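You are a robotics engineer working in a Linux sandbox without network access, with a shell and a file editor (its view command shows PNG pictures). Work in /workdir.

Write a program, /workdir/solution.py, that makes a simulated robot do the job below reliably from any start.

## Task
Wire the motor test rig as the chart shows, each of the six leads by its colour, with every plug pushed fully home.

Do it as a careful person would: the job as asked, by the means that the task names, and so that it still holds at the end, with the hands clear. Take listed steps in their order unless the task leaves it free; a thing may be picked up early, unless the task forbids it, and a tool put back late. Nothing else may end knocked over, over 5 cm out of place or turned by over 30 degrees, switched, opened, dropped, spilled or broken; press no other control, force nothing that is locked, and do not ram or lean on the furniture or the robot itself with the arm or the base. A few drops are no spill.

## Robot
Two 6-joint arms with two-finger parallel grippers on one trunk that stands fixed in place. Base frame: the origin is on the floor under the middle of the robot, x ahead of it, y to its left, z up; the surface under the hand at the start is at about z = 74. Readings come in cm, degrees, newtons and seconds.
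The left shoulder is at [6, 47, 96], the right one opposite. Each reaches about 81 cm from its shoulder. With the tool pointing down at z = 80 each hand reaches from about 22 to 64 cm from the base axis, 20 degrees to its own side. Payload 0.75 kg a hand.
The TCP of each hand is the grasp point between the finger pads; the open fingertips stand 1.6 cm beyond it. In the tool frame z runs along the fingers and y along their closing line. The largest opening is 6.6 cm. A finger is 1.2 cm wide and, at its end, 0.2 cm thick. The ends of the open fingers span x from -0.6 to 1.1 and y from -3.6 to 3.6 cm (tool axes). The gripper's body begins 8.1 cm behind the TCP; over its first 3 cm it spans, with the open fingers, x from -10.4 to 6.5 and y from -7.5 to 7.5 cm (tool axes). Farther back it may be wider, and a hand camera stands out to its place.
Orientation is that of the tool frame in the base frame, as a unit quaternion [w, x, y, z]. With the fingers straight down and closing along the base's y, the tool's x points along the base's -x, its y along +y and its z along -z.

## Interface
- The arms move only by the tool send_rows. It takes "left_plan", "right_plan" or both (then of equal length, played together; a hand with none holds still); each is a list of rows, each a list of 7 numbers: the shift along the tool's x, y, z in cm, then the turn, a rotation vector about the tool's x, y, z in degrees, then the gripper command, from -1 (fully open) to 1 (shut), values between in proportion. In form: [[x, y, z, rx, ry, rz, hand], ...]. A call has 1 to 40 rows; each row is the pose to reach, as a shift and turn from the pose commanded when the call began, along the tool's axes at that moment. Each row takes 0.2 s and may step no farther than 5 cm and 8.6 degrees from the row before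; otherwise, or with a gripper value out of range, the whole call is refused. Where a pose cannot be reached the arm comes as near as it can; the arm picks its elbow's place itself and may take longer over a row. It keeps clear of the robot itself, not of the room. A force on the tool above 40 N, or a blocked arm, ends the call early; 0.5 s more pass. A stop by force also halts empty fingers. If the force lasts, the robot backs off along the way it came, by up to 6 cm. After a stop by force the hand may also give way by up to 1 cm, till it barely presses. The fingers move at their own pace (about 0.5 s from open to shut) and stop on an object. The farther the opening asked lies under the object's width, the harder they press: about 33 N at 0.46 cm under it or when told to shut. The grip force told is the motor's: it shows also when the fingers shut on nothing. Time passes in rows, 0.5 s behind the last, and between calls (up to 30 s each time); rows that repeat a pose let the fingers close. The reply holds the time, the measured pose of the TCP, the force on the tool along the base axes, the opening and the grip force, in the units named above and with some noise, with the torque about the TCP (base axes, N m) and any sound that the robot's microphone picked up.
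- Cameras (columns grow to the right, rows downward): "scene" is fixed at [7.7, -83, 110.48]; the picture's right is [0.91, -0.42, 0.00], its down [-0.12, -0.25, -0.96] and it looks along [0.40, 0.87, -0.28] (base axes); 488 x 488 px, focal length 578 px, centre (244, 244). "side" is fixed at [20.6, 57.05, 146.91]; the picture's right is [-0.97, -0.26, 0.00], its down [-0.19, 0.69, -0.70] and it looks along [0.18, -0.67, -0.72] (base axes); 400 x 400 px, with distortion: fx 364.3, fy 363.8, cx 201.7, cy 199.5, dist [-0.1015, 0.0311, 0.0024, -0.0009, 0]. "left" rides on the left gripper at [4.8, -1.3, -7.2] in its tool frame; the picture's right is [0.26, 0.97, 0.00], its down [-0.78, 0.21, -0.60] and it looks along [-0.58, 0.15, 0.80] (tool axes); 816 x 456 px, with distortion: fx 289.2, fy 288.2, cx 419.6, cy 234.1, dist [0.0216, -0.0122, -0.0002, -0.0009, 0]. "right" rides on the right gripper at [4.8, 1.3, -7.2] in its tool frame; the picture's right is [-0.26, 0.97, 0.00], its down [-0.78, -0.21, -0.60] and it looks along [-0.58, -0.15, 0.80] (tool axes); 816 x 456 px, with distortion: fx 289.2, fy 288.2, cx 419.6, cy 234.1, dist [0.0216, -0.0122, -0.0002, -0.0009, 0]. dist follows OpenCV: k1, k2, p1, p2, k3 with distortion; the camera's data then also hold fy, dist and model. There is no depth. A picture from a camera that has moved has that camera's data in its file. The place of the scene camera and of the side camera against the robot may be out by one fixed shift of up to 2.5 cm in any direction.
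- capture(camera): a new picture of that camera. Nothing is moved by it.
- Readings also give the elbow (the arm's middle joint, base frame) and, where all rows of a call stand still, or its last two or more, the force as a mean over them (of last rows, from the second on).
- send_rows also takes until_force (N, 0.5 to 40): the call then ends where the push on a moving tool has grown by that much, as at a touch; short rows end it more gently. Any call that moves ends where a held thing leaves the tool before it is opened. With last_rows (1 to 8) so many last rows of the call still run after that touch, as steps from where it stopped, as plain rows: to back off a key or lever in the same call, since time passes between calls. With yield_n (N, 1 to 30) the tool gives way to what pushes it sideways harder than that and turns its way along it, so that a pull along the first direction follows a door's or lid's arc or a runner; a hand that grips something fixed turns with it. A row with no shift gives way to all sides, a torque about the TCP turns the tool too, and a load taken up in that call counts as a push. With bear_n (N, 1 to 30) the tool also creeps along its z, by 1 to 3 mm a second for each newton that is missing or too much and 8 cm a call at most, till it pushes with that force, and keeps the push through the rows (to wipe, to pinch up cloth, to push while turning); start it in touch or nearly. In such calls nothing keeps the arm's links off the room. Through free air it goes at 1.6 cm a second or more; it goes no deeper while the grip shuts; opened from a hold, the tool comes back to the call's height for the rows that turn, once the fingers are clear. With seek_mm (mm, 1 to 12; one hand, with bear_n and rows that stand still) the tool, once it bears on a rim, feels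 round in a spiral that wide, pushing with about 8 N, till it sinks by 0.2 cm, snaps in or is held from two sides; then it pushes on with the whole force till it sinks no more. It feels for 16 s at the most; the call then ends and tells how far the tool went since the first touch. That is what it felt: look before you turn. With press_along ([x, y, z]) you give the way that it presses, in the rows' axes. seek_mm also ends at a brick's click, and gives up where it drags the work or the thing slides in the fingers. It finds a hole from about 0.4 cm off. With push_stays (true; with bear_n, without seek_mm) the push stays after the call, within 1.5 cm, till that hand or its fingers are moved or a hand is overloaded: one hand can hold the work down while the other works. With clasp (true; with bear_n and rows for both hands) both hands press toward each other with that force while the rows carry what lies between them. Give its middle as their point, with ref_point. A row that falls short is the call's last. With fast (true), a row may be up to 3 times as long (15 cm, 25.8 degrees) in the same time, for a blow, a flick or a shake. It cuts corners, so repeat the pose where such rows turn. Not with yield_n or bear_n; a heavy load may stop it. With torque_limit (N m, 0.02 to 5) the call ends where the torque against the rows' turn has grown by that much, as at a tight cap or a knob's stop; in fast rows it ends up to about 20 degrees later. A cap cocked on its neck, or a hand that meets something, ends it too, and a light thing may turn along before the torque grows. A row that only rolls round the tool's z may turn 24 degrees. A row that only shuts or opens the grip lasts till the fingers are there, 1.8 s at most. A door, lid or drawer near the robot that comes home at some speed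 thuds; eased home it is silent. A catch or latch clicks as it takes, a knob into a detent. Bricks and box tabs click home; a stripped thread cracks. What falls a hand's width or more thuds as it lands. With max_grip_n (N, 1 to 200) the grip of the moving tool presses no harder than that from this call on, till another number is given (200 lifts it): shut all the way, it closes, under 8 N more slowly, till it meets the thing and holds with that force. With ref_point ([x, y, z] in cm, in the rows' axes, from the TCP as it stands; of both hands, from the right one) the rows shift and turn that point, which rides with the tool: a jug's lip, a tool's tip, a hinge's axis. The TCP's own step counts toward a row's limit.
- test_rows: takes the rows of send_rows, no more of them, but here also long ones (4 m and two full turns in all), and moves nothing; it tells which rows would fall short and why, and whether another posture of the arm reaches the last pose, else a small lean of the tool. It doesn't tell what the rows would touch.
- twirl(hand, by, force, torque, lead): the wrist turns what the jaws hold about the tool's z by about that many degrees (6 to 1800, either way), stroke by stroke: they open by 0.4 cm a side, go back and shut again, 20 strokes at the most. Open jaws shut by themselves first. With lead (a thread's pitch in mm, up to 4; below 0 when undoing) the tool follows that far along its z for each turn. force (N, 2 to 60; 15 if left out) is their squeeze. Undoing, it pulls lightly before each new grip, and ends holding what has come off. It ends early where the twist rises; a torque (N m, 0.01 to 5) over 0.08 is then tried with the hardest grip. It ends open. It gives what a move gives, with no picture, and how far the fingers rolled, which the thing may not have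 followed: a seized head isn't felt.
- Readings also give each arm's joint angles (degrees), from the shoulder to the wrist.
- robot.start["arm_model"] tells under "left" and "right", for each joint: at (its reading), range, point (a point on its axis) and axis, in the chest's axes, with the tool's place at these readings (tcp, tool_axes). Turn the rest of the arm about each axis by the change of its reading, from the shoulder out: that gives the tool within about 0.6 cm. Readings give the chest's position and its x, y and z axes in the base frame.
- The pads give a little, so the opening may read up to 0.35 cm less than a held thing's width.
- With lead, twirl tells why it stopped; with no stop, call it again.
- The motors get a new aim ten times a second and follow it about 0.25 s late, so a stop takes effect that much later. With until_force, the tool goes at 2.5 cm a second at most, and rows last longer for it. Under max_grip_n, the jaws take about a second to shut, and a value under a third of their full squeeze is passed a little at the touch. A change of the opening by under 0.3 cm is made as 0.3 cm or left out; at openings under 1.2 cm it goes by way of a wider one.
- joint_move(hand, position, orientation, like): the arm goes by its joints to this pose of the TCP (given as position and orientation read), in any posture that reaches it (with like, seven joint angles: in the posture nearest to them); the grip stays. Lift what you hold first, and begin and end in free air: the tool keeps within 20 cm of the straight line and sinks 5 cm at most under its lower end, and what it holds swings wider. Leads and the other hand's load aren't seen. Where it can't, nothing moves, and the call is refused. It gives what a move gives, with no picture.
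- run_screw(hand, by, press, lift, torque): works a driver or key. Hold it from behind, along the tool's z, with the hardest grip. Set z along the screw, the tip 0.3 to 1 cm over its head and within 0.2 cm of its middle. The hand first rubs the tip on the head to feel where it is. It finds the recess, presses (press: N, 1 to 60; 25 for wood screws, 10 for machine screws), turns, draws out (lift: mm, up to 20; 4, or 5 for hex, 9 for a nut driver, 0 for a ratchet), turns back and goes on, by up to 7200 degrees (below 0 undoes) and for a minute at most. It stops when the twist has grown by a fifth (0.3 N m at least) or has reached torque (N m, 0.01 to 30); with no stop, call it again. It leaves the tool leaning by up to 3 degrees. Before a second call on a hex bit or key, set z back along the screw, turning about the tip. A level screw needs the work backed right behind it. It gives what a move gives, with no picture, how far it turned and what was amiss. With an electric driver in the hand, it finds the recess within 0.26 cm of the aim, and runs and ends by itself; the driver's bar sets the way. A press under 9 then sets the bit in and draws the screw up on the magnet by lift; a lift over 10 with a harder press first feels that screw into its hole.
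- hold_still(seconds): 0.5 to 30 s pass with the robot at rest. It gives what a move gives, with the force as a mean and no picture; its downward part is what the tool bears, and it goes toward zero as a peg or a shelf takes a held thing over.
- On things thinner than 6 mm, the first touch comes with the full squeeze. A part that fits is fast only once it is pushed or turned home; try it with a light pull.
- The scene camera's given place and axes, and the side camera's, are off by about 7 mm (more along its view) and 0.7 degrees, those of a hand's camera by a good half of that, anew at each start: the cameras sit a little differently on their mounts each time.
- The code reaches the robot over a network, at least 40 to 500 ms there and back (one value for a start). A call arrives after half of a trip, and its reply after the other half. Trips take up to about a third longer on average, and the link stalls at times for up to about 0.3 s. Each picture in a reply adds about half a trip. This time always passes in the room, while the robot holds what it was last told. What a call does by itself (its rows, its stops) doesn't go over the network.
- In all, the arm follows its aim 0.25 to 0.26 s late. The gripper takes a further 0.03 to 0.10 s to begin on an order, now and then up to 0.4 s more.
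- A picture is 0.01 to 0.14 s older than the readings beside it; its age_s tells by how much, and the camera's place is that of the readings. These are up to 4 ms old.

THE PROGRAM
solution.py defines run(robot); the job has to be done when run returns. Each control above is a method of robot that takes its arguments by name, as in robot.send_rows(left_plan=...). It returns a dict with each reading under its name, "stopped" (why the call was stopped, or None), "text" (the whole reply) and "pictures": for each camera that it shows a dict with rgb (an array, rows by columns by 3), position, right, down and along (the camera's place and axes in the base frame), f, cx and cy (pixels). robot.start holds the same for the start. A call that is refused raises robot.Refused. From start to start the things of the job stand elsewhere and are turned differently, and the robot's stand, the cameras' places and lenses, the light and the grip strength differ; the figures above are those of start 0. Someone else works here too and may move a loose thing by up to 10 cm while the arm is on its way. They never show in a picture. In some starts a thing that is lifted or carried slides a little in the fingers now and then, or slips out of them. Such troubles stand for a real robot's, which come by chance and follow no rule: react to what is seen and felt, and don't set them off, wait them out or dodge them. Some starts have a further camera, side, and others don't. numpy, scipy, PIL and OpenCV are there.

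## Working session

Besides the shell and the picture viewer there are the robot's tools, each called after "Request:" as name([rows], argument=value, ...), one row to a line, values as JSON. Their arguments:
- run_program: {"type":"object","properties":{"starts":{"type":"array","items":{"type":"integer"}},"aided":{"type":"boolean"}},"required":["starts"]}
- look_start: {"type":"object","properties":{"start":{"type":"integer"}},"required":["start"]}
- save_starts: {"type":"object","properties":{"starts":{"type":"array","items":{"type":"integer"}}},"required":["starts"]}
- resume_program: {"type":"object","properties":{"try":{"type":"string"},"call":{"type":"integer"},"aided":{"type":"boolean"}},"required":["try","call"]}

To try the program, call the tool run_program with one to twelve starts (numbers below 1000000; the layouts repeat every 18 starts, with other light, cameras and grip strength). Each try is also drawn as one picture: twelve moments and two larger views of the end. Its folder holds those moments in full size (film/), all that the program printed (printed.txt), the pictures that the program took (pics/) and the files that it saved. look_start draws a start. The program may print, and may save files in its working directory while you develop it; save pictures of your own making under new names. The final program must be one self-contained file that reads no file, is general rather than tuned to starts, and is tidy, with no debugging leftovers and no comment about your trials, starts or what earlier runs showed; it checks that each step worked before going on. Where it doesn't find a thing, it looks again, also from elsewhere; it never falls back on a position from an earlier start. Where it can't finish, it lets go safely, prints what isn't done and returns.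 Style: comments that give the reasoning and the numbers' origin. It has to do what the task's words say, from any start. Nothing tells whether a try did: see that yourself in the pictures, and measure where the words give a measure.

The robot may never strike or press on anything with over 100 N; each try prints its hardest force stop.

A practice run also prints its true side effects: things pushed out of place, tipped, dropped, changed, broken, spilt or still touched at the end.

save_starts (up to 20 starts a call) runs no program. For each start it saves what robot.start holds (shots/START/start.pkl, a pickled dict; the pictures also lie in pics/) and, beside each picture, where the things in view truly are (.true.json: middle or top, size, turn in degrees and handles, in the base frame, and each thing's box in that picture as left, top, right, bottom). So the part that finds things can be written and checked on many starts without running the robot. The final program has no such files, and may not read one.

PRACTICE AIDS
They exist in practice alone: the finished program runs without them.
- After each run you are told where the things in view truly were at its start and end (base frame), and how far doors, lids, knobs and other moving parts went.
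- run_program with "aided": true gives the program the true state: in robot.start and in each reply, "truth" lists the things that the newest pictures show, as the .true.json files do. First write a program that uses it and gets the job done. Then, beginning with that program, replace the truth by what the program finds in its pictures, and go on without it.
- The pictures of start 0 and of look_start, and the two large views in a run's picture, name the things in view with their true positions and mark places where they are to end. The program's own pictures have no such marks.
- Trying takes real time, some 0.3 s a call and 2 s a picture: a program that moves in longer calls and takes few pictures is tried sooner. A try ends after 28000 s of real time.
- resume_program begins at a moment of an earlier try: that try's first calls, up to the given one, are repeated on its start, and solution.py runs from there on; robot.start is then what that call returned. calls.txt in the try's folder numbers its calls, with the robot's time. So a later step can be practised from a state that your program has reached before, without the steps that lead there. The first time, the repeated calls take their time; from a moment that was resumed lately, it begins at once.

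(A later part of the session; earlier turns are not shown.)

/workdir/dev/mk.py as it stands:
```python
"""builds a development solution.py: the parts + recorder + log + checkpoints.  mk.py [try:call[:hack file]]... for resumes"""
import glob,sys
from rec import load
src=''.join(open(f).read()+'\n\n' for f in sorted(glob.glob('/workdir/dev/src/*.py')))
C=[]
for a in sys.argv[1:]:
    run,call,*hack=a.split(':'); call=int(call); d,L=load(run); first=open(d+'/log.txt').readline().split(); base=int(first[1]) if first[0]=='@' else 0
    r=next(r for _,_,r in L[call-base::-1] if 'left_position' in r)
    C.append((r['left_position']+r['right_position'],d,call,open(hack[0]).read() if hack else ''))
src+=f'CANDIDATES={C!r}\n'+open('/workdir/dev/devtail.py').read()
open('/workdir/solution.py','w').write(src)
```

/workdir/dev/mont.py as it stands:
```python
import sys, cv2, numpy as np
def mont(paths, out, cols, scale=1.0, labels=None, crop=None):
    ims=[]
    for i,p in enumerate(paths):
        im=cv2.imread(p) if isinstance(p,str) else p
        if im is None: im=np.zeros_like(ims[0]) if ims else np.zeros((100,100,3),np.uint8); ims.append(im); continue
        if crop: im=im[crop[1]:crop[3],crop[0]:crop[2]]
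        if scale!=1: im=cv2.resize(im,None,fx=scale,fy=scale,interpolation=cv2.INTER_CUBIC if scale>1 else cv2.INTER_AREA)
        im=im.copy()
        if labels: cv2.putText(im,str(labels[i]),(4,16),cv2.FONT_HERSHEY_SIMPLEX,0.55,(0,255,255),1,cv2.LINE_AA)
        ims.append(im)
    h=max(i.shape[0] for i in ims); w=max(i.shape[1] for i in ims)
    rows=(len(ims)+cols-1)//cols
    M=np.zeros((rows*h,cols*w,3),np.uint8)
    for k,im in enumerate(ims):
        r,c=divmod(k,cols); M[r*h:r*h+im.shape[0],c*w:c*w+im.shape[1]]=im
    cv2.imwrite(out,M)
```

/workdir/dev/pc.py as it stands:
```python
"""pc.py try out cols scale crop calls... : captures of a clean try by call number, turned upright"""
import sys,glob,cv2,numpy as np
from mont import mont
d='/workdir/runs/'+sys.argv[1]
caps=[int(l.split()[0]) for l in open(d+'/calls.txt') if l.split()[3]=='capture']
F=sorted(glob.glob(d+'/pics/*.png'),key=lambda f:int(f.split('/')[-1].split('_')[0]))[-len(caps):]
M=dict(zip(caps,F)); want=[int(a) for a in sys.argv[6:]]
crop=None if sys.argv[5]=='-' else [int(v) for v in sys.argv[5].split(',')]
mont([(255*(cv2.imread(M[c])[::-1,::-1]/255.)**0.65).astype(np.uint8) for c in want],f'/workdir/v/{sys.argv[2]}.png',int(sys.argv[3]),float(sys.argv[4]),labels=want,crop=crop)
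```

View /workdir/v/a.png

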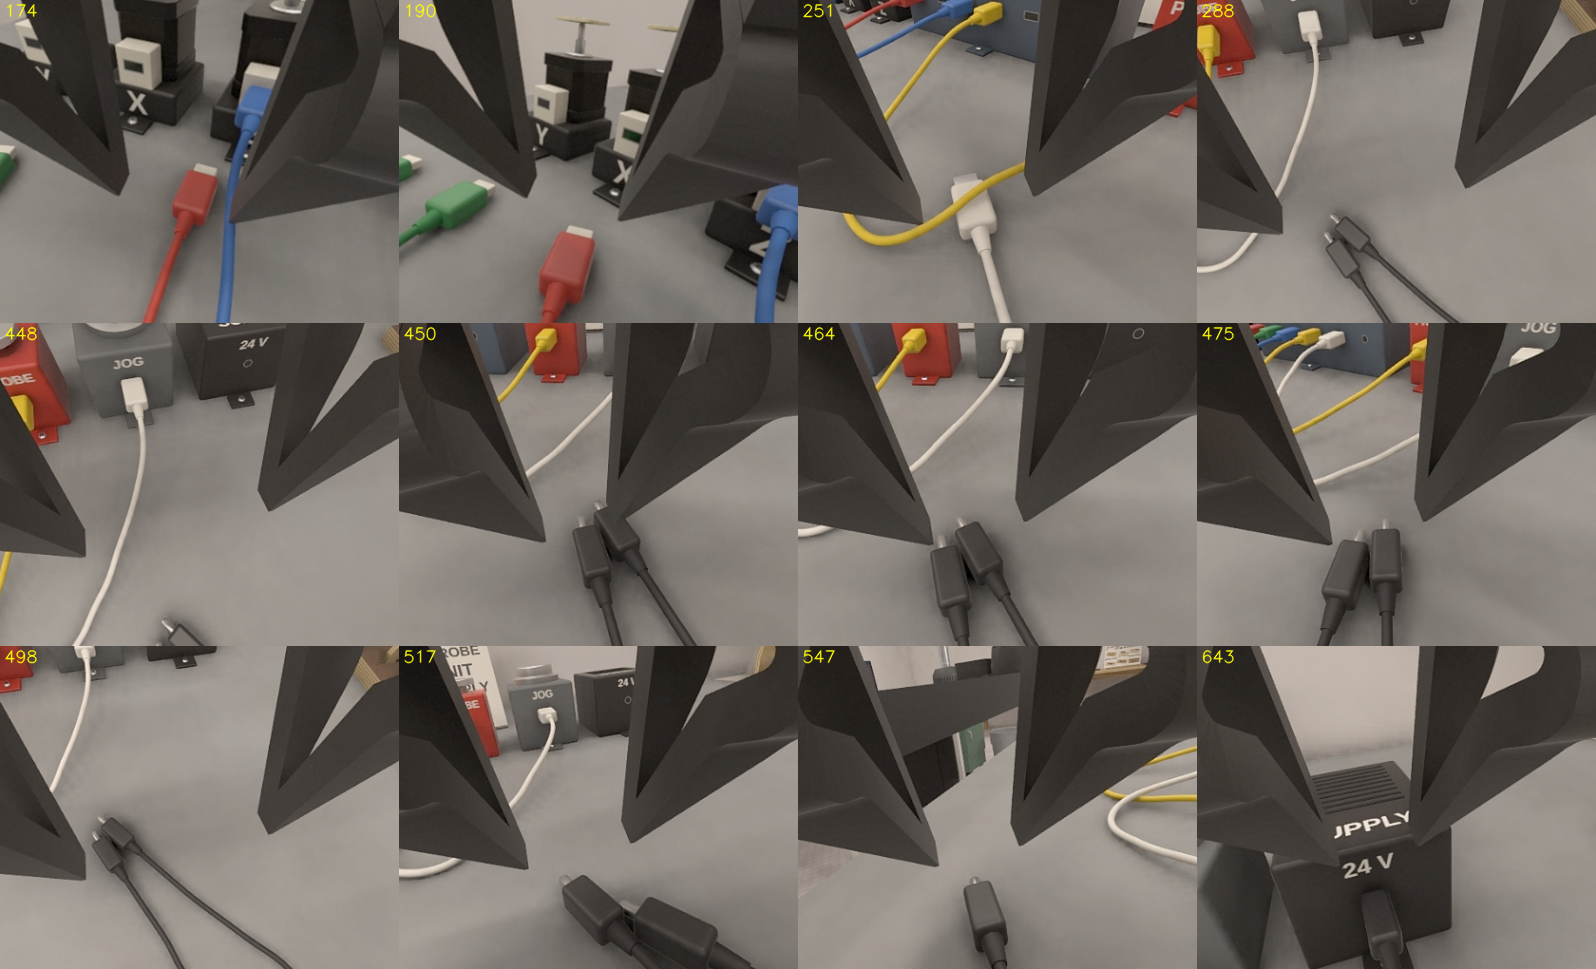

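View /workdir/v/b.png

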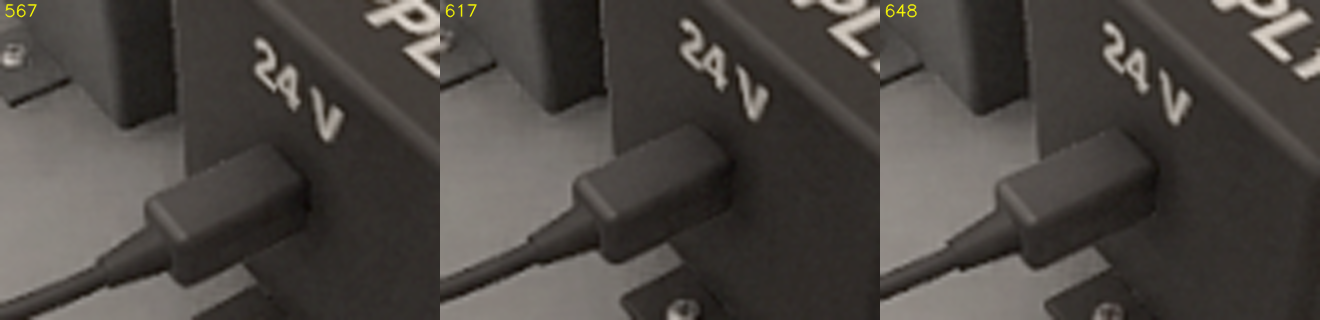

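```bash
cd /workdir/dev; python mk.py; cat odd.py
```

```text
"""odd.py run-prefix : only the log lines in which something unusual happened, and the inspection"""
import sys,glob,subprocess,re
for d in sorted(glob.glob(f'/workdir/runs/{sys.argv[1]}*')):
    r=d.split('/')[-1]; out=subprocess.run(['python','lg.py',r],capture_output=True,text=True).stdout.split('\n'); print('==',r,'stagings',sum('STAGE' in l for l in out))
    for l in out:
        l=re.sub(r'stopped in row \d+ \(\w+ hand\): |\(the readings.*?measured one|; the commanded pose is now the measured one','',l)
        if 'OPEN' in l or ' blas:' in l:
            m=re.findall(r'(\w{4}):([\d.]+)/(-?\d+\.\d+)',l); print('  insp',len(m),'min share',min(float(x[1]) for x in m),'out',min(float(x[2]) for x in m),[x[1:] for x in m if x[0][:3]=='bla'],'reseat' in l and 'RESEAT' or '',l[l.find('OPEN'):][:90] if 'OPEN' in l else '')
        elif re.search(r'FAILED|STOP|MISS| M |TUG|topple|NO WAY|lost|awkward| W |tilted|STUCK|Trace|RESTATE|26:|r0\.[2-9]|\) *$|\d *$',re.sub(r'0:-?[\d.]+$|g[\d.]+$','!',l)) and not l.startswith(' survey'): print(' ',l[:420])
```

Request:
run_program(starts=[201,211,212,213,214,215,216,217,219,237])

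```text
start 201: the program ran to its end; ended at 876 s after 485 calls; force stops 0; side effects: none; picture: runs/030_start201/film.png
truly, at the start (base frame, cm): red lead middle [39.4, 6.7, 74.3]; red plug middle [51.2, 9.1, 74.6], turned -92.0 degrees; red plug middle [51.0, 3.5, 74.6], turned -92.0 degrees; green lead middle [36.0, 18.7, 74.3]; green plug middle [46.1, 25.1, 74.6], turned -71.0 degrees; green plug middle [47.9, 19.8, 74.6], turned -71.0 degrees; blue lead middle [35.1, -3.4, 74.4]; blue plug middle [46.5, -0.8, 74.6], turned -90.0 degrees; blue plug middle [46.9, -4.9, 74.6], turned -85.0 degrees; yellow lead middle [38.5, -8.8, 74.3]; yellow plug middle [50.5, -11.5, 74.6], turned -115.0 degrees; yellow plug middle [48.0, -16.5, 74.6], turned -116.0 degrees; white lead middle [28.7, -27.5, 74.3]; white plug middle [40.0, -23.4, 74.6], turned -84.0 degrees; white plug middle [40.6, -29.0, 74.6], turned -84.0 degrees; black lead middle [26.2, -41.7, 74.2]
truly, at the end (base frame, cm): red lead middle [44.2, 7.0, 75.9]; red plug middle [55.1, 15.5, 78.0], turned -90.0 degrees; red plug middle [55.1, -1.0, 78.0], turned -90.0 degrees; green lead middle [46.1, 9.5, 76.7]; green plug middle [55.1, 23.5, 78.0], turned -90.0 degrees; green plug middle [55.1, -4.6, 78.0], turned -90.0 degrees; blue lead middle [44.1, -0.3, 76.0]; blue plug middle [55.1, 7.5, 78.0], turned -90.0 degrees; blue plug middle [55.1, -8.2, 78.0], turned -90.0 degrees; yellow lead middle [44.1, -19.1, 75.9]; yellow plug middle [55.4, -11.8, 78.0], turned -90.0 degrees; yellow plug middle [55.4, -27.0, 78.0], turned -90.0 degrees; white lead middle [44.6, -25.7, 75.9]; white plug middle [55.1, -15.5, 77.9], turned -88.0 degrees; white plug middle [55.1,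 -35.5, 78.0], turned -90.0 degrees; black lead middle [45.8, -32.3, 76.1]

start 211: the program ran to its end; ended at 822 s after 495 calls; force stops 0; side effects: none; picture: runs/030_start211/film.png
truly, at the start (base frame, cm): red lead middle [29.0, 1.4, 74.3]; red plug middle [38.1, 9.2, 74.6], turned -63.0 degrees; red plug middle [40.7, 4.2, 74.6], turned -63.0 degrees; green lead middle [39.1, 14.0, 74.3]; green plug middle [47.7, 22.0, 74.6], turned -56.0 degrees; green plug middle [50.8, 17.4, 74.6], turned -56.0 degrees; blue lead middle [36.4, 1.7, 74.7]; blue plug middle [48.1, -0.2, 74.6], turned -113.0 degrees; blue plug middle [45.9, -5.4, 74.6], turned -113.0 degrees; yellow lead middle [37.6, -11.9, 74.3]; yellow plug middle [49.6, -9.5, 74.6], turned -92.0 degrees; yellow plug middle [49.4, -15.1, 74.6], turned -92.0 degrees; white lead middle [36.6, -31.4, 74.3]; white plug middle [47.1, -25.6, 74.6], turned -75.0 degrees; white plug middle [48.6, -31.0, 74.6], turned -75.0 degrees; black lead middle [33.1, -45.0, 74.3]
truly, at the end (base frame, cm): red lead middle [44.2, 7.1, 75.8]; red plug middle [55.1, 15.5, 77.9], turned -90.0 degrees; red plug middle [55.1, -1.0, 78.0], turned -90.0 degrees; green lead middle [46.1, 9.6, 76.7]; green plug middle [55.1, 23.5, 78.0], turned -89.0 degrees; green plug middle [55.1, -4.6, 78.0], turned -90.0 degrees; blue lead middle [44.3, -1.4, 75.9]; blue plug middle [55.1, 7.5, 78.0], turned -90.0 degrees; blue plug middle [55.1, -8.2, 78.0], turned -90.0 degrees; yellow lead middle [44.1, -19.3, 75.9]; yellow plug middle [55.4, -11.8, 78.0], turned -90.0 degrees; yellow plug middle [55.4, -27.0, 78.0], turned -90.0 degrees; white lead middle [44.6, -25.5, 76.0]; white plug middle [55.1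, -15.4, 78.0], turned -89.0 degrees; white plug middle [55.1, -35.5, 78.0], turned -90.0 degrees; black lead middle [45.8, -32.3, 76.4]

start 212: the program ran to its end; ended at 932 s after 508 calls; force stops 0; side effects: none; picture: runs/030_start212/film.png
truly, at the start (base frame, cm): red lead middle [26.7, 5.4, 74.3]; red plug middle [38.0, 9.4, 74.6], turned -82.0 degrees; red plug middle [38.5, 3.8, 74.6], turned -83.0 degrees; green lead middle [32.8, 23.3, 74.3]; green plug middle [44.0, 19.2, 74.6], turned -123.0 degrees; green plug middle [41.0, 14.6, 74.6], turned -123.0 degrees; blue lead middle [31.8, 0.9, 74.3]; blue plug middle [43.6, -0.2, 74.6], turned -105.0 degrees; blue plug middle [42.4, -4.9, 74.6], turned -109.0 degrees; yellow lead middle [32.1, -25.5, 74.3]; yellow plug middle [43.2, -20.4, 74.6], turned -78.0 degrees; yellow plug middle [44.3, -26.0, 74.6], turned -79.0 degrees; white lead middle [27.1, -30.1, 74.4]; white plug middle [37.7, -25.0, 74.6], turned -80.0 degrees; white plug middle [39.3, -30.5, 74.6], turned -77.0 degrees; black lead middle [29.5, -38.5, 74.3]
truly, at the end (base frame, cm): red lead middle [40.5, 5.1, 75.6]; red plug middle [50.1, 15.5, 78.0], turned -90.0 degrees; red plug middle [50.1, -1.0, 78.0], turned -91.0 degrees; green lead middle [41.0, 9.4, 76.4]; green plug middle [50.0, 23.4, 78.0], turned -87.0 degrees; green plug middle [50.1, -4.6, 78.0], turned -91.0 degrees; blue lead middle [40.0, 2.5, 75.8]; blue plug middle [50.1, 7.5, 78.1], turned -90.0 degrees; blue plug middle [50.1, -8.2, 78.0], turned -90.0 degrees; yellow lead middle [39.1, -19.2, 75.9]; yellow plug middle [50.3, -11.8, 78.0], turned -90.0 degrees; yellow plug middle [50.4, -27.0, 78.0], turned -90.0 degrees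; white lead middle [39.6, -25.5, 76.0]; white plug middle [50.1, -15.4, 78.0], turned -89.0 degrees; white plug middle [50.1, -35.5, 78.0], turned -91.0 degrees; black lead middle [40.8, -32.2, 76.3]

start 213: the program ran to its end; ended at 774 s after 452 calls; force stops 0; side effects: none; picture: runs/030_start213/film.png
truly, at the start (base frame, cm): red lead middle [36.8, 7.9, 74.3]; red plug middle [48.7, 9.2, 74.6], turned -97.0 degrees; red plug middle [48.0, 3.7, 74.6], turned -97.0 degrees; green lead middle [29.9, 23.8, 74.3]; green plug middle [41.8, 22.6, 74.6], turned -109.0 degrees; green plug middle [40.0, 17.3, 74.6], turned -109.0 degrees; blue lead middle [31.7, -1.8, 74.4]; blue plug middle [43.4, -4.2, 74.6], turned -115.0 degrees; blue plug middle [41.1, -9.2, 74.6], turned -115.0 degrees; yellow lead middle [38.5, -7.2, 74.3]; yellow plug middle [50.8, -7.9, 74.6], turned -107.0 degrees; yellow plug middle [49.2, -13.3, 74.6], turned -107.0 degrees; white lead middle [39.2, -29.8, 74.3]; white plug middle [49.0, -22.9, 74.6], turned -68.0 degrees; white plug middle [51.1, -28.0, 74.6], turned -68.0 degrees; black lead middle [34.6, -43.6, 74.3]
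truly, at the end (base frame, cm): red lead middle [44.2, 7.4, 75.9]; red plug middle [55.1, 15.5, 78.0], turned -90.0 degrees; red plug middle [55.1, -1.0, 78.0], turned -91.0 degrees; green lead middle [46.1, 9.5, 76.7]; green plug middle [55.1, 23.5, 78.0], turned -89.0 degrees; green plug middle [55.1, -4.6, 78.0], turned -90.0 degrees; blue lead middle [44.1, -0.3, 76.0]; blue plug middle [55.1, 7.5, 78.0], turned -90.0 degrees; blue plug middle [55.1, -8.2, 78.0], turned -90.0 degrees; yellow lead middle [44.1, -19.3, 76.0]; yellow plug middle [55.4, -11.8, 78.0], turned -90.0 degrees; yellow plug middle [55.4, -27.0, 78.0], turned -90.0 degrees; white lead middle [44.7, -25.4, 75.9]; white plug middle [55.1, -15.4, 78.0], turned -90.0 degrees; white plug middle [55.1, -35.5, 78.0], turned -90.0 degrees; black lead middle [45.8, -32.3, 76.4]

start 214: the program ran to its end; ended at 1042 s after 571 calls; force stops 3, the hardest at 53 N; side effects: none; picture: runs/030_start214/film.png
truly, at the start (base frame, cm): red lead middle [33.4, 6.8, 74.3]; red plug middle [45.0, 9.6, 74.6], turned -90.0 degrees; red plug middle [45.0, 4.0, 74.6], turned -90.0 degrees; green lead middle [29.0, 15.1, 74.3]; green plug middle [40.5, 18.5, 74.6], turned -87.0 degrees; green plug middle [40.8, 12.9, 74.6], turned -87.0 degrees; blue lead middle [30.2, -5.0, 74.3]; blue plug middle [42.0, -3.0, 74.6], turned -94.0 degrees; blue plug middle [41.6, -8.6, 74.6], turned -94.0 degrees; yellow lead middle [27.7, -17.6, 74.4]; yellow plug middle [39.0, -12.7, 74.6], turned -78.0 degrees; yellow plug middle [39.8, -18.3, 74.7], turned -81.0 degrees; white lead middle [29.5, -21.6, 74.3]; white plug middle [41.7, -22.8, 74.6], turned -109.0 degrees; white plug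 middle [39.4, -28.1, 74.6], turned -105.0 degrees; black lead middle [32.0, -38.7, 74.3]
truly, at the end (base frame, cm): red lead middle [39.2, 7.4, 75.8]; red plug middle [50.1, 15.5, 78.0], turned -90.0 degrees; red plug middle [50.1, -1.0, 78.0], turned -91.0 degrees; green lead middle [41.1, 9.5, 76.6]; green plug middle [50.1, 23.5, 78.0], turned -89.0 degrees; green plug middle [50.1, -4.6, 77.9], turned -91.0 degrees; blue lead middle [39.0, -0.4, 75.9]; blue plug middle [50.0, 7.4, 77.9], turned -87.0 degrees; blue plug middle [50.1, -8.2, 78.0], turned -90.0 degrees; yellow lead middle [39.1, -19.5, 76.0]; yellow plug middle [50.4, -11.8, 78.0], turned -90.0 degrees; yellow plug middle [50.4, -27.0, 78.0], turned -90.0 degrees; white lead middle [39.6, -25.3, 75.9]; white plug middle [50.1, -15.4, 78.0], turned -89.0 degrees; white plug middle [50.1, -35.5, 78.0], turned -91.0 degrees; black lead middle [40.7, -32.2, 76.5]

start 215: the program ran to its end; ended at 637 s after 425 calls; force stops 0; side effects: none; picture: runs/030_start215/film.png
truly, at the start (base frame, cm): red lead middle [26.9, 12.5, 74.3]; red plug middle [38.9, 12.0, 74.6], turned -105.0 degrees; red plug middle [37.4, 6.6, 74.6], turned -107.0 degrees; green lead middle [26.7, 24.9, 74.3]; green plug middle [38.7, 23.8, 74.6], turned -109.0 degrees; green plug middle [36.9, 18.5, 74.6], turned -109.0 degrees; blue lead middle [33.5, 5.7, 74.3]; blue plug middle [45.1, 8.4, 74.6], turned -90.0 degrees; blue plug middle [45.1, 2.8, 74.6], turned -90.0 degrees; yellow lead middle [34.5, -16.0, 74.3]; yellow plug middle [46.6, -14.1, 74.6], turned -95.0 degrees; yellow plug middle [46.1, -19.7, 74.6], turned -95.0 degrees; white lead middle [28.4, -30.9, 74.3]; white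 plug middle [39.3, -25.9, 74.6], turned -79.0 degrees; white plug middle [40.4, -31.4, 74.6], turned -79.0 degrees; black lead middle [31.7, -44.0, 74.3]
truly, at the end (base frame, cm): red lead middle [39.2, 7.3, 76.0]; red plug middle [50.1, 15.5, 78.0], turned -90.0 degrees; red plug middle [50.1, -1.0, 78.0], turned -90.0 degrees; green lead middle [41.1, 9.5, 76.7]; green plug middle [50.1, 23.5, 78.0], turned -90.0 degrees; green plug middle [50.0, -4.6, 78.1], turned -89.0 degrees; blue lead middle [39.1, -0.3, 76.0]; blue plug middle [50.1, 7.5, 78.0], turned -89.0 degrees; blue plug middle [50.1, -8.2, 78.0], turned -91.0 degrees; yellow lead middle [39.1, -19.3, 76.0]; yellow plug middle [50.4, -11.8, 78.0], turned -90.0 degrees; yellow plug middle [50.4, -27.0, 78.0], turned -90.0 degrees; white lead middle [39.6, -25.5, 76.0]; white plug middle [50.1, -15.4, 78.0], turned -90.0 degrees; white plug middle [50.1, -35.5, 78.0], turned -90.0 degrees; black lead middle [40.8, -32.2, 76.4]

start 216: the program ran to its end; ended at 668 s after 364 calls; force stops 0; side effects: none; picture: runs/030_start216/film.png
truly, at the start (base frame, cm): red lead middle [28.5, 16.4, 74.3]; red plug middle [40.5, 16.6, 74.6], turned -103.0 degrees; red plug middle [39.3, 11.1, 74.6], turned -103.0 degrees; green lead middle [31.8, 25.3, 74.3]; green plug middle [43.6, 27.2, 74.6], turned -94.0 degrees; green plug middle [43.2, 21.6, 74.6], turned -94.0 degrees; blue lead middle [34.4, -3.6, 74.5]; blue plug middle [43.2, 4.6, 74.6], turned -64.0 degrees; blue plug middle [45.7, -0.1, 74.6], turned -57.0 degrees; yellow lead middle [33.6, -7.5, 74.5]; yellow plug middle [46.1, -9.4, 74.6], turned -112.0 degrees; yellow plug middle [43.0, -14.6, 74.6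], turned -108.0 degrees; white lead middle [32.7, -15.5, 74.3]; white plug middle [43.7, -20.1, 74.6], turned -126.0 degrees; white plug middle [40.4, -24.6, 74.6], turned -126.0 degrees; black lead middle [32.4, -33.3, 74.3]
truly, at the end (base frame, cm): red lead middle [39.2, 12.2, 75.9]; red plug middle [50.1, 20.5, 78.0], turned -89.0 degrees; red plug middle [50.1, 4.0, 78.0], turned -90.0 degrees; green lead middle [41.1, 14.5, 76.6]; green plug middle [50.1, 28.5, 78.0], turned -89.0 degrees; green plug middle [50.1, 0.4, 78.0], turned -90.0 degrees; blue lead middle [41.5, -0.2, 76.0]; blue plug middle [50.1, 12.5, 78.0], turned -89.0 degrees; blue plug middle [50.1, -3.2, 78.0], turned -89.0 degrees; yellow lead middle [41.3, -9.7, 76.1]; yellow plug middle [50.4, -6.8, 78.0], turned -90.0 degrees; yellow plug middle [50.4, -22.0, 78.0], turned -91.0 degrees; white lead middle [39.6, -20.5, 76.0]; white plug middle [50.1, -10.4, 78.0], turned -90.0 degrees; white plug middle [50.1, -30.5, 78.0], turned -90.0 degrees; black lead middle [40.8, -27.2, 76.3]

start 217: the program ran to its end; ended at 597 s after 386 calls; force stops 0; side effects: none; picture: runs/030_start217/film.png
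truly, at the start (base frame, cm): red lead middle [26.6, 10.7, 74.4]; red plug middle [38.7, 13.7, 74.6], turned -84.0 degrees; red plug middle [37.6, 8.8, 74.6], turned -85.0 degrees; green lead middle [27.9, 33.0, 74.3]; green plug middle [39.5, 30.0, 74.6], turned -118.0 degrees; green plug middle [36.9, 25.1, 74.6], turned -118.0 degrees; blue lead middle [28.4, 3.7, 74.4]; blue plug middle [40.2, 1.6, 74.6], turned -112.0 degrees; blue plug middle [38.0, -3.6, 74.6], turned -113.0 degrees; yellow lead middle [33.6, -8.1, 74.3]; yellow plug middle [45.4, -3.8, 74.6], turned -99.0 degrees; yellow plug middle [44.5, -9.3, 74.6], turned -99.0 degrees; white lead middle [31.6, -29.3, 74.4]; white plug middle [41.1, -21.7, 74.6], turned -65.0 degrees; white plug middle [43.0, -26.4, 74.6], turned -62.0 degrees; black lead middle [33.9, -32.3, 74.4]
truly, at the end (base frame, cm): red lead middle [40.5, 9.0, 78.7]; red plug middle [50.1, 20.5, 78.0], turned -90.0 degrees; red plug middle [50.1, 4.0, 78.0], turned -90.0 degrees; green lead middle [41.2, 14.7, 76.4]; green plug middle [50.1, 28.5, 78.0], turned -89.0 degrees; green plug middle [50.1, 0.4, 78.0], turned -91.0 degrees; blue lead middle [39.1, 4.7, 75.9]; blue plug middle [50.1, 12.5, 78.0], turned -89.0 degrees; blue plug middle [50.1, -3.2, 78.0], turned -90.0 degrees; yellow lead middle [39.6, -16.2, 75.9]; yellow plug middle [50.4, -6.8, 78.0], turned -90.0 degrees; yellow plug middle [50.4, -22.0, 78.0], turned -90.0 degrees; white lead middle [39.6, -20.6, 75.9]; white plug middle [50.1, -10.4, 77.9], turned -89.0 degrees; white plug middle [50.1, -30.5, 78.0], turned -91.0 degrees; black lead middle [40.8, -27.1, 76.3]

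start 219: the program ran to its end; ended at 667 s after 429 calls; force stops 0; side effects: none; picture: runs/030_start219/film.png
truly, at the start (base frame, cm): red lead middle [39.4, 6.7, 74.3]; red plug middle [51.2, 9.1, 74.6], turned -92.0 degrees; red plug middle [51.0, 3.5, 74.6], turned -92.0 degrees; green lead middle [36.0, 18.7, 74.3]; green plug middle [46.1, 25.1, 74.6], turned -71.0 degrees; green plug middle [47.9, 19.8, 74.6], turned -71.0 degrees; blue lead middle [35.1, -3.4, 74.4]; blue plug middle [46.5, -0.8, 74.6], turned -90.0 degrees; blue plug middle [46.9, -4.9, 74.6], turned -85.0 degrees; yellow lead middle [38.5, -8.8, 74.3]; yellow plug middle [50.5, -11.5, 74.6], turned -115.0 degrees; yellow plug middle [48.0, -16.5, 74.6], turned -116.0 degrees; white lead middle [28.7, -27.5, 74.3]; white plug middle [40.0, -23.4, 74.6], turned -84.0 degrees; white plug middle [40.6, -29.0, 74.6], turned -84.0 degrees; black lead middle [26.2, -41.7, 74.2]
truly, at the end (base frame, cm): red lead middle [44.1, 7.1, 76.0]; red plug middle [55.0, 15.5, 78.1], turned -89.0 degrees; red plug middle [55.1, -1.0, 78.0], turned -92.0 degrees; green lead middle [46.1, 9.5, 76.7]; green plug middle [55.1, 23.5, 78.0], turned -89.0 degrees; green plug middle [55.1, -4.6, 78.0], turned -90.0 degrees; blue lead middle [44.1, -0.4, 76.0]; blue plug middle [55.1, 7.5, 78.0], turned -88.0 degrees; blue plug middle [55.1, -8.2, 78.0], turned -91.0 degrees; yellow lead middle [44.1, -19.1, 75.9]; yellow plug middle [55.4, -11.8, 78.0], turned -90.0 degrees; yellow plug middle [55.4, -27.0, 78.0], turned -90.0 degrees; white lead middle [44.6, -25.5, 75.9]; white plug middle [55.1, -15.4, 77.9], turned -89.0 degrees; white plug middle [55.1, -35.5, 78.0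], turned -91.0 degrees; black lead middle [45.7, -32.3, 76.3]

start 237: the program ran to its end; ended at 656 s after 402 calls; force stops 0; side effects: none; picture: runs/030_start237/film.png
truly, at the start (base frame, cm): red lead middle [39.4, 6.7, 74.3]; red plug middle [51.2, 9.1, 74.6], turned -92.0 degrees; red plug middle [51.0, 3.5, 74.6], turned -92.0 degrees; green lead middle [36.0, 18.7, 74.3]; green plug middle [46.1, 25.1, 74.6], turned -71.0 degrees; green plug middle [47.9, 19.8, 74.6], turned -71.0 degrees; blue lead middle [35.1, -3.4, 74.4]; blue plug middle [46.5, -0.8, 74.6], turned -90.0 degrees; blue plug middle [46.9, -4.9, 74.6], turned -85.0 degrees; yellow lead middle [38.5, -8.8, 74.3]; yellow plug middle [50.5, -11.5, 74.6], turned -115.0 degrees; yellow plug middle [48.0, -16.5, 74.6], turned -116.0 degrees; white lead middle [28.7, -27.5, 74.3]; white plug middle [40.0, -23.4, 74.6], turned -84.0 degrees; white plug middle [40.6, -29.0, 74.6], turned -84.0 degrees; black lead middle [26.2, -41.7, 74.2]
truly, at the end (base frame, cm): red lead middle [44.2, 7.0, 75.8]; red plug middle [55.1, 15.5, 77.9], turned -89.0 degrees; red plug middle [55.1, -1.0, 78.0], turned -90.0 degrees; green lead middle [46.1, 9.5, 76.6]; green plug middle [55.1, 23.5, 78.0], turned -89.0 degrees; green plug middle [55.1, -4.6, 78.0], turned -90.0 degrees; blue lead middle [44.1, -0.4, 76.0]; blue plug middle [55.1, 7.5, 77.9], turned -89.0 degrees; blue plug middle [55.1, -8.2, 78.0], turned -90.0 degrees; yellow lead middle [44.1, -19.1, 75.9]; yellow plug middle [55.4, -11.8, 78.0], turned -90.0 degrees; yellow plug middle [55.3, -27.0, 78.0], turned -90.0 degrees; white lead middle [44.6, -25.7, 76.0]; white plug middle [55.1, -15.4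, 78.0], turned -90.0 degrees; white plug middle [55.1, -35.5, 78.0], turned -90.0 degrees; black lead middle [45.8, -32.3, 76.2]
```

```bash
cd /workdir/dev; python odd.py 030 | cut -c1-380; grep -h -B4 STOP ../runs/030_start214/log.txt | cut -c1-220
```

```text
== 030_start201 stagings 3
  @122 blue1(47,-1 16°) | Z motor L35 skew-12 o3.0 | h0.99. g3.0 FAILED pick
  @250 white1(40,-23 6°) | R10 b3.6 o1.7 STAGE [ 41.83 -26.94] 29 | h0.76... g0.0 FAILED pick
  @317 black1(39,-27 22°) | driver R15 o1.9 | h0.77.... d1.04 g1.9 STOP 328 the held thing left the tool FAILED pick
  @328 black1(40,-26 75°) | driver R25 o2.3 | h0.78^14 tilted 16. g1.2 i0.45 AGAIN0.65(-0.05,0.34,-15.14) a0.6 s0.85 A.. 8:0.47 14:0.95*
  @396 green1(43,-9 -82°) | driver R35 skew24 o3.5 | h0.98^7 tilted 33..... g1.61 i0.93 a0.98 s0.85 A.. 8:0.37 14:0.89*
  insp 13 min share 0.54 out -0.11 [('0.54', '0.02'), ('0.66', '-0.11'), ('0.58', '-0.03')] RESEAT 
  insp 12 min share 0.6 out -0.06 [('0.6', '0.02'), ('0.77', '-0.03')]  OPEN [] t 875.8 call 485 real 982 cpu 42 
== 030_start211 stagings 5
  @190 red1(43,-10 -65°) | driver R40 skew12 o2.6 r0.11 | h0.87. g2.69 FAILED pick
  @217 red1(46,-18 -66°) | driver R45 | h0.91^9 tilted 31.... g1.6 i0.97 a0.97 s0.75 A..... 8:0.49 14:1.03*
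  @245 white1(48,-31 16°)(47,-25 16°) | jog unit R15 | h0.97^7 tilted 18... d0.22 g1.57 i0.82 a0.79 s0.72 A... 8:0.45 14:0.84*
  @284 white1(46,-21 37°) | driver R20 | h0.87 tilted 19. g1.57 i0.75 a0.76 s0.82 A. 8:0.47 14:0.99*
  @373 green1(50,18 13°) | L20 b1.0  STAGE [42.3 -6.91] -70 | h0.98... d0.94 g2.56 FAILED pick
  insp 13 min share 0.49 out -0.15 [('0.49', '0.05'), ('0.78', '0.01')] RESEAT 
  insp 12 min share 0.52 out -0.04 [('0.52', '0.05'), ('0.81', '0.01')]  OPEN [] t 821.9 call 495 real 972 cpu 47 
== 030_start212 stagings 3
  @193 red1(42,10 -29°) | driver L35 skew12 o3.0 | h0.98^22 tilted 13. g1.6 i0.95 a0.96 s0.83 A.... 8:0.3 14:0.89*
  @217 white3(39,-30 10°) | jog unit R15 | h0.94^7 tilted 13.. d0.26 g1.6 i0.63 a0.7 s0.67 A... 8:0.48 14:0.77*
  @317 green1(44,19 -33°)(41,15 -33°) | Y motor L20 | h0.99.. d0.21 g1.6 i0.95 a0.96 s0.83 A.. 8:0.3 14:0.49 W i0.96 a0.96 s0.82 A..... 8:0.6 14:0.94*
  @354 green1(41,15 -26°) M | L20 b2.0 r0.05 STAGE [36.12 -6.74] -75 | RESTATE [-0.03 -0.19  0.66  0.71  0.48  0.07]  axes: [[1.0, 0.0, 0.0], [0.0, 1.0, 0.0], [0.0, 0.0, 1.0]] M h0.99. g1.6
  @371 RESTATE [-0.03 -0.1   0.41  0.32  0.92  0.15]  axes: [[1.0, 0.0, 0.0], [0.0, 1.0, 0.0], [0.0, 0.0, 1.0]] green1(36,-5 -80°) | driver R25 | M h0.87... g1.6 i0.96 a0.97 s0.83 A..... 8:0.52 14:0.94*
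  insp 15 min share 0.07 out -0.15 [('0.54', '0.01'), ('0.79', '0.01')] RESEAT 
  insp 12 min share 0.54 out -0.08 [('0.54', '0.03'), ('0.74', '0.06')]  OPEN [] t 931.5 call 508 real 1068 cpu 46 
== 030_start213 stagings 3
  insp 13 min share 0.49 out -0.12 [('0.49', '-0.0'), ('0.79', '0.01')] RESEAT 
  insp 12 min share 0.61 out -0.05 [('0.61', '0.0'), ('0.81', '0.01')]  OPEN [] t 773.5 call 452 real 892 cpu 38 
== 030_start214 stagings 2
  @120 blue1(41,-9 -39°) | driver R30 | h0.98.... g1.6 i0.91 a0.9 s0.83 A.. 8:0.53 14:0.67 20:0.85 STOP 144 the force on the tool passed its limit at 40 N  26:1.15 32:1.7 STOP 146 the force on the tool passed its limit at 40 N  W W i0.12 AGAIN0.95(-0.51,-0.55,4.07) a0.93 s0.85 A.... 8:0.29 14:0.69 20:0.89 STOP 162 the force on the tool passed its limit at 53 N  26:1.27 W i0.35 
  @201 red1(45,4 -2°)(45,9 -1°) | X motor L30 | h0.95... g1.58 STOP 213 the held thing left the tool lost 0.0 s0.68 redX:0.0/-0.0 s0.74 redX:0.0/0.0 FAILED insert
  @431 green1(37,-2 -68°) | driver R30 skew24 o3.5 | M h0.96 tilted 34.... g1.6 i0.96 a0.96 s0.84 A..... 8:0.48 14:0.81*
  insp 14 min share 0.54 out -0.18 [('0.54', '0.02'), ('0.71', '-0.04')] RESEAT 
  insp 13 min share 0.54 out -0.08 [('0.54', '0.06'), ('0.72', '-0.06')] RESEAT 
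  insp 12 min share 0.53 out -0.07 [('0.53', '0.04'), ('0.69', '-0.07')]  OPEN [] t 1041.3 call 571 real 1158 cpu 46 
== 030_start215 stagings 2
  @338 green1(43,-3 -59°) | driver R30 skew24 o3.5 | h0.95^11 tilted 24.... g1.58 i0.92 a0.92 s0.84 A.. 8:0.62 14:0.8 20:1.04*
  insp 13 min share 0.52 out -0.12 [('0.52', '-0.01'), ('0.79', '0.02')] RESEAT 
  insp 12 min share 0.48 out -0.05 [('0.48', '-0.01'), ('0.76', '0.01')]  OPEN [] t 637.3 call 425 real 763 cpu 41 
== 030_start216 stagings 0
  insp 12 min share 0.51 out -0.04 [('0.51', '0.02'), ('0.75', '0.03')]  OPEN [] t 667.5 call 364 real 819 cpu 29 
== 030_start217 stagings 1
  @188 white1(43,-27 28°)(41,-22 25°) | jog unit R15 | h0.97..... d0.22 g1.57 i0.81 a0.81 s0.7 A..... 8:0.18 14:0.41 W i0.82 a0.75 s0.72 A.... 8:0.4 14:0.8*
  @245 white1(40,-17 39°) | driver R20 | h0.95^8 tilted 17. g1.57 i0.65 a0.68 s0.82 A.. 8:0.29 14:0.64 20:0.76*
  insp 12 min share 0.62 out -0.04 [('0.65', '0.06'), ('0.62', '0.08')]  OPEN [] t 597.4 call 386 real 792 cpu 31 
== 030_start219 stagings 3
  @178 red1(50,13 31°) | X motor L25 | h0.99. g1.58 i0.98 a0.85 s0.81 A.. 8:0.17 14:0.36 W i0.96 a0.95 s0.82 A..... 8:0.36 14:0.86*
  @214 white1(41,-29 6°)(40,-23 6°) | jog unit R15 | h0.96^7 tilted 18. d0.25 g1.58 i0.84 a0.69 s0.65 A.. 8:0.22 14:0.37 W i0.55 AGAIN0.75(-0.1,0.17,-14.16) a0.76 s0.7 A.... 8:0.4 14:0.83*
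  @379 green1(43,-9 -82°) | driver R35 skew24 o3.5 | h0.98^7 tilted 23.. g1.58 i0.96 a0.96 s0.86 A.. 8:0.37 14:0.94*
  insp 12 min share 0.66 out -0.07 [('0.66', '-0.01'), ('0.76', '-0.07')]  OPEN [] t 666.6 call 429 real 855 cpu 38 
== 030_start237 stagings 3
  @189 white1(41,-29 6°)(40,-23 6°) | jog unit R15 | h0.96^7 tilted 18.. g1.59 i0.83 a0.82 s0.72 A.. 8:0.64 14:0.92*
  @212 white1(40,-23 7°) | R10 b3.6 o1.7 STAGE [ 41.91 -26.99] 29 | h0.73.. d0.36 g0.0 FAILED pick
  @269 black6(39,-27 23°) | driver R15 o2.3 r0.01 | h0.86.. d0.87 g2.29 FAILED pick
  @350 green1(43,-9 -82°) | driver R30 skew24 o3.5 | h0.98^7 tilted 28.. g1.6 i0.97 a0.97 s0.82 A.... 8:0.51 14:1.01*
  insp 12 min share 0.61 out -0.05 [('0.61', '0.01'), ('0.79', '-0.01')]  OPEN [] t 655.5 call 402 real 811 cpu 42 
    stroke [-0.13  0.02 -0.04] trim [ 0.08 -0.13 -0.13]
    press 8 [ 0.53 -0.06  0.04 -0.22  0.39  0.13] [-16.5, -6.8, 3.0]  141
    press 14 [ 0.67  0.02  0.03 -0.14  0.28 -0.2 ] [-7.9, -5.8, 6.6]  142
    press 20 [ 0.85  0.    0.1  -0.05  0.14 -0.06] [-4.7, -4.4, 1.7]  143
  STOP 144 stopped in row 6 (right hand): the force on the tool passed its limit at 40 N (the readings are from after the stop); the commanded pose is now the measured one
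    press 26 [1.15 0.03 0.1  0.01 0.04 0.19] [3.1, 5.2, 1.9]  144
    press 32 [ 1.7   0.01  0.3   0.9  -0.46 -0.06] [9.7, 5.2, -9.1]  145
  STOP 146 stopped in row 4 (right hand): the force on the tool passed its limit at 40 N (the readings are from after the stop); the commanded pose is now the measured one
--
    stroke [0.03 0.   0.03] trim [-0.11 -0.27 -0.29]
    press 8 [ 0.29 -0.01  0.06 -0.01  0.14  0.14] [-20.3, -8.4, 3.7]  159
    press 14 [ 0.69 -0.01  0.08  0.1   0.01 -0.19] [-10.4, -10.4, 7.6]  160
    press 20 [ 0.89  0.05  0.12  0.1  -0.09 -0.18] [-8.4, -6.0, 7.6]  161
  STOP 162 stopped in row 6 (right hand): the force on the tool passed its limit at 53 N (the readings are from after the stop); the commanded pose is now the measured one
--
    stroke [-0.16  0.02  0.12] trim [0.1  0.1  0.17]
    stroke [-0.04  0.01 -0.05] trim [0.2  0.09 0.1 ]
    lower 0 [ 1.25 -0.1  -0.    0.02 -0.24 -0.27] [-2.7, 2.5, 3.7]  210
  shut 1.58 [-2.6, 4.5, 3.8]
  STOP 213 stopped in row 1 (left hand): the held thing left the tool; the commanded pose is now the measured one
```

```bash
cd /workdir/dev; python lg.py 030_start214 120 200 | sed 's/stopped in row [0-9]* (right hand): the force on the tool passed its limit//g; s/(the readings are from after the stop); the commanded pose is now[ a-z]*//g' | cut -c1-900; awk '/^@ 120/,/^@ 20[0-9]/' ../runs/030_start214/log.txt | grep -E "press|aim|in hand all|socket|withdraw|snap" | cut -c1-150 | head -50; python pc.py 030_start214 a 4 2.2 310,120,490,290 $(grep capture ../runs/030_start214/calls.txt | awk '$1>128 && $1<185{print $1}' | head -12)
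```

```text
@120 blue1(41,-9 -39°) | driver R30 | h0.98.... g1.6 i0.91 a0.9 s0.83 A.. 8:0.53 14:0.67 20:0.85 STOP 144  at 40 N 26:1.15 32:1.7 STOP 146  at 40 N W W i0.12 AGAIN0.95(-0.51,-0.55,4.07) a0.93 s0.85 A.... 8:0.29 14:0.69 20:0.89 STOP 162  at 53 N 26:1.27 W i0.35 AGAIN0.95(-0.56,-0.22,7.88) awkward 11.4449912619989 [ 51.99  45.39  82.82 -57.11  38.8   95.07] False FAILED insert
@173 blue1(40,-8 -42°) | driver R30 | h0.97..... g1.58 i0.94 a0.93 s0.83 A.... 8:0.51 14:0.63 20:1.03*
  in hand all 0.9 150 [ 0.01 -0.01 -0.   -0.09 -0.11 -0.21]
  socket 0.83 427 [ 0.03  0.05  0.06 -0.08  0.39 -0.12]
  aim (0, 0)
    press 8 [ 0.53 -0.06  0.04 -0.22  0.39  0.13] [-16.5, -6.8, 3.0]  141
    press 14 [ 0.67  0.02  0.03 -0.14  0.28 -0.2 ] [-7.9, -5.8, 6.6]  142
    press 20 [ 0.85  0.    0.1  -0.05  0.14 -0.06] [-4.7, -4.4, 1.7]  143
    press 26 [1.15 0.03 0.1  0.01 0.04 0.19] [3.1, 5.2, 1.9]  144
    press 32 [ 1.7   0.01  0.3   0.9  -0.46 -0.06] [9.7, 5.2, -9.1]  145
    withdraw [0.78 0.19 0.74]
    withdraw [-2.49  0.06 -0.06]
  in hand all 0.93 165 [-0.03  0.    0.02  0.15  0.23 -0.09]
  socket 0.85 483 [ 0.03  0.04  0.06 -0.08  0.46 -0.13]
  aim (0, 0.1)
    press 8 [ 0.29 -0.01  0.06 -0.01  0.14  0.14] [-20.3, -8.4, 3.7]  159
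    press 14 [ 0.69 -0.01  0.08  0.1   0.01 -0.19] [-10.4, -10.4, 7.6]  160
    press 20 [ 0.89  0.05  0.12  0.1  -0.09 -0.18] [-8.4, -6.0, 7.6]  161
    press 26 [ 1.27  0.04  0.23  0.48 -0.47  0.16] [-1.2, 1.3, 4.8]  162
    withdraw [-1.76  0.18  0.17]
  in hand all 0.93 147 [ 0.02 -0.01 -0.01 -0.   -0.38 -0.06]
  socket 0.83 432 [ 0.06  0.07  0.07 -0.06  0.42 -0.12]
  aim (0, 0)
    press 8 [ 0.51 -0.12  0.   -0.16  0.14  0.2 ] [-16.7, -7.2, 2.9]  197
    press 14 [ 0.63 -0.03 -0.   -0.22  0.4  -0.39] [-9.1, -7.6, 6.2]  198
    press 20 [ 1.03 -0.01 -0.01 -0.31  0.07 -0.06] [-7.3, -6.8, 6.0] snap 199
```

View /workdir/v/a.png

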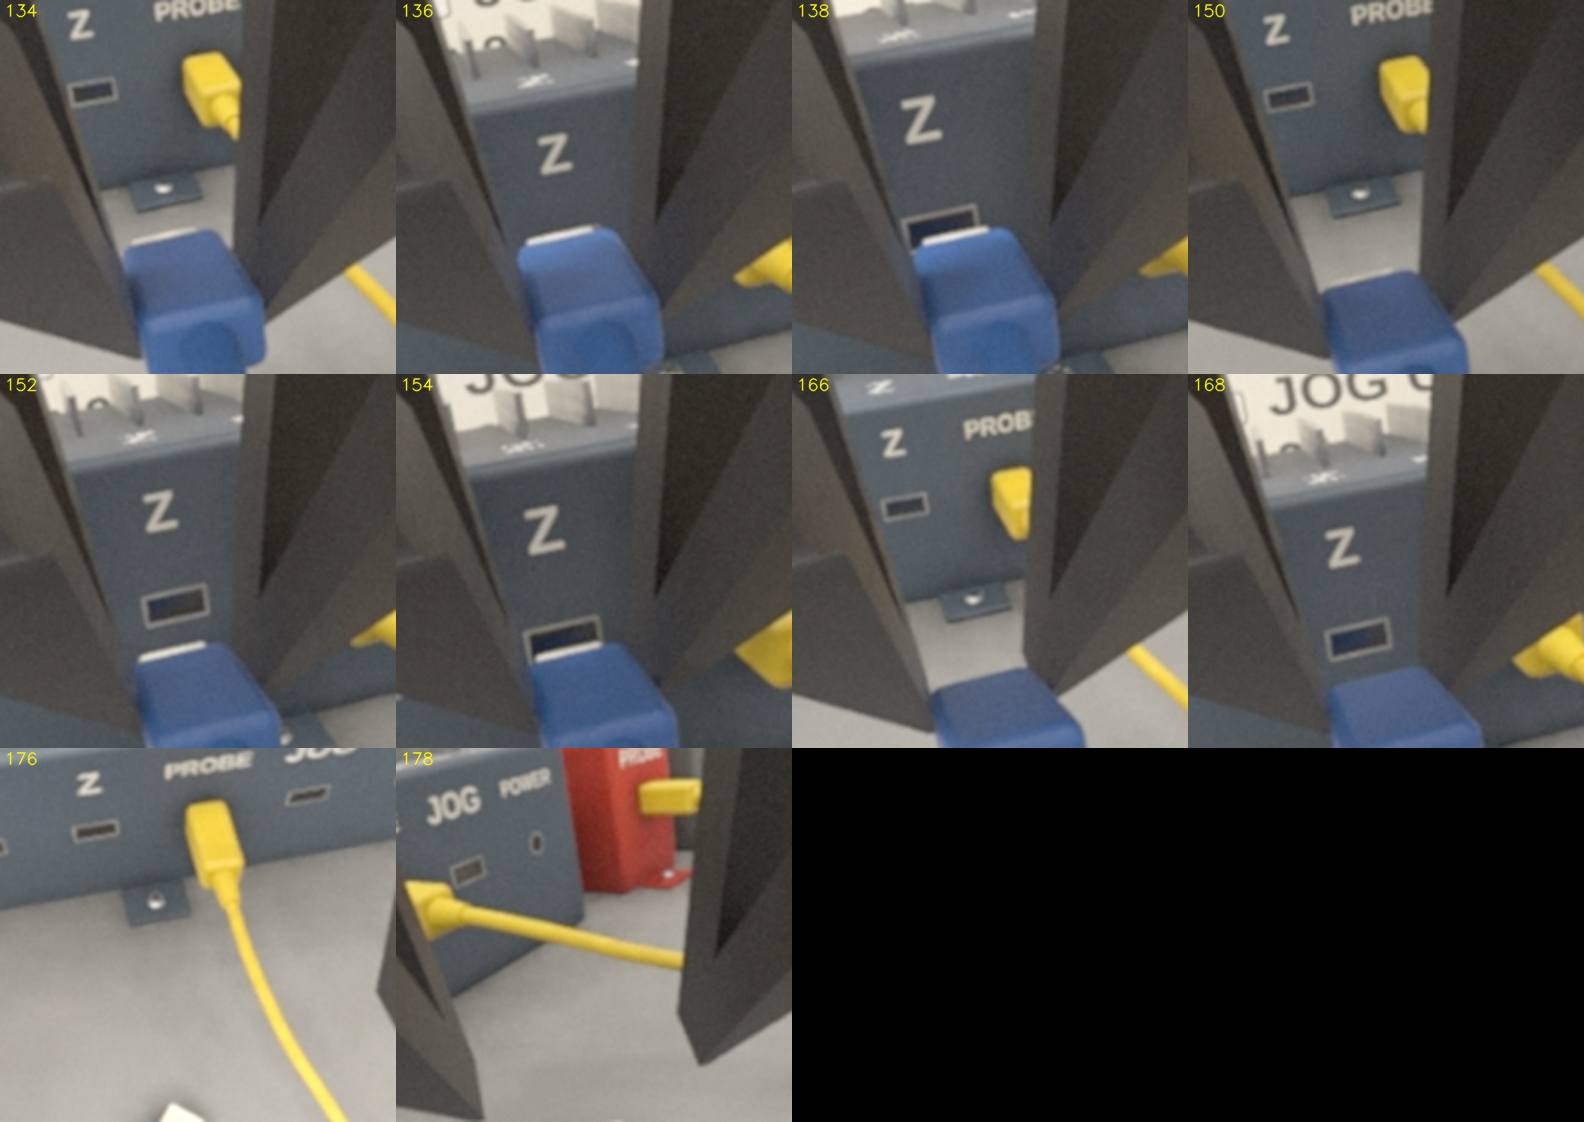

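```bash
cd /workdir; sed -n '640,649p' runs/029_start201/calls.txt; cat > solution.py <<'E'
def run(robot):
    print(robot.start["text"][:1500])
E
cd dev; python - <<'E'
import glob,re
tried=ok=0
for f in sorted(glob.glob('/workdir/runs/0[23][0467]_start*/log.txt')):
    L=open(f).read().split('\n')
    for k,l in enumerate(L[:-1]):
        if l.strip().startswith('seated') and re.match(r'\s*(stroke|STOP)',L[k+1]):
            nxt=[x for x in L[k+1:k+10]]
            j=next((i for i,x in enumerate(nxt) if not re.match(r'\s*(stroke|lower)',x)),None)
            tried+=1
            if j is not None and 'reseat' in nxt[j]: ok+=1
            else: print(f.split('/')[-2],l[:40],[x.strip()[:70] for x in nxt[:(j or 0)+1]])
print(tried,ok)
E
```

```text
640 1118.0 s capture
641 1121.7 s send_rows
642 1125.0 s send_rows
643 1125.3 s capture
644 1128.1 s send_rows
645 1129.1 s send_rows
646 1130.2 s send_rows
647 1134.0 s send_rows
648 1134.3 s capture
649 1136.3 s send_rows
41 41
```

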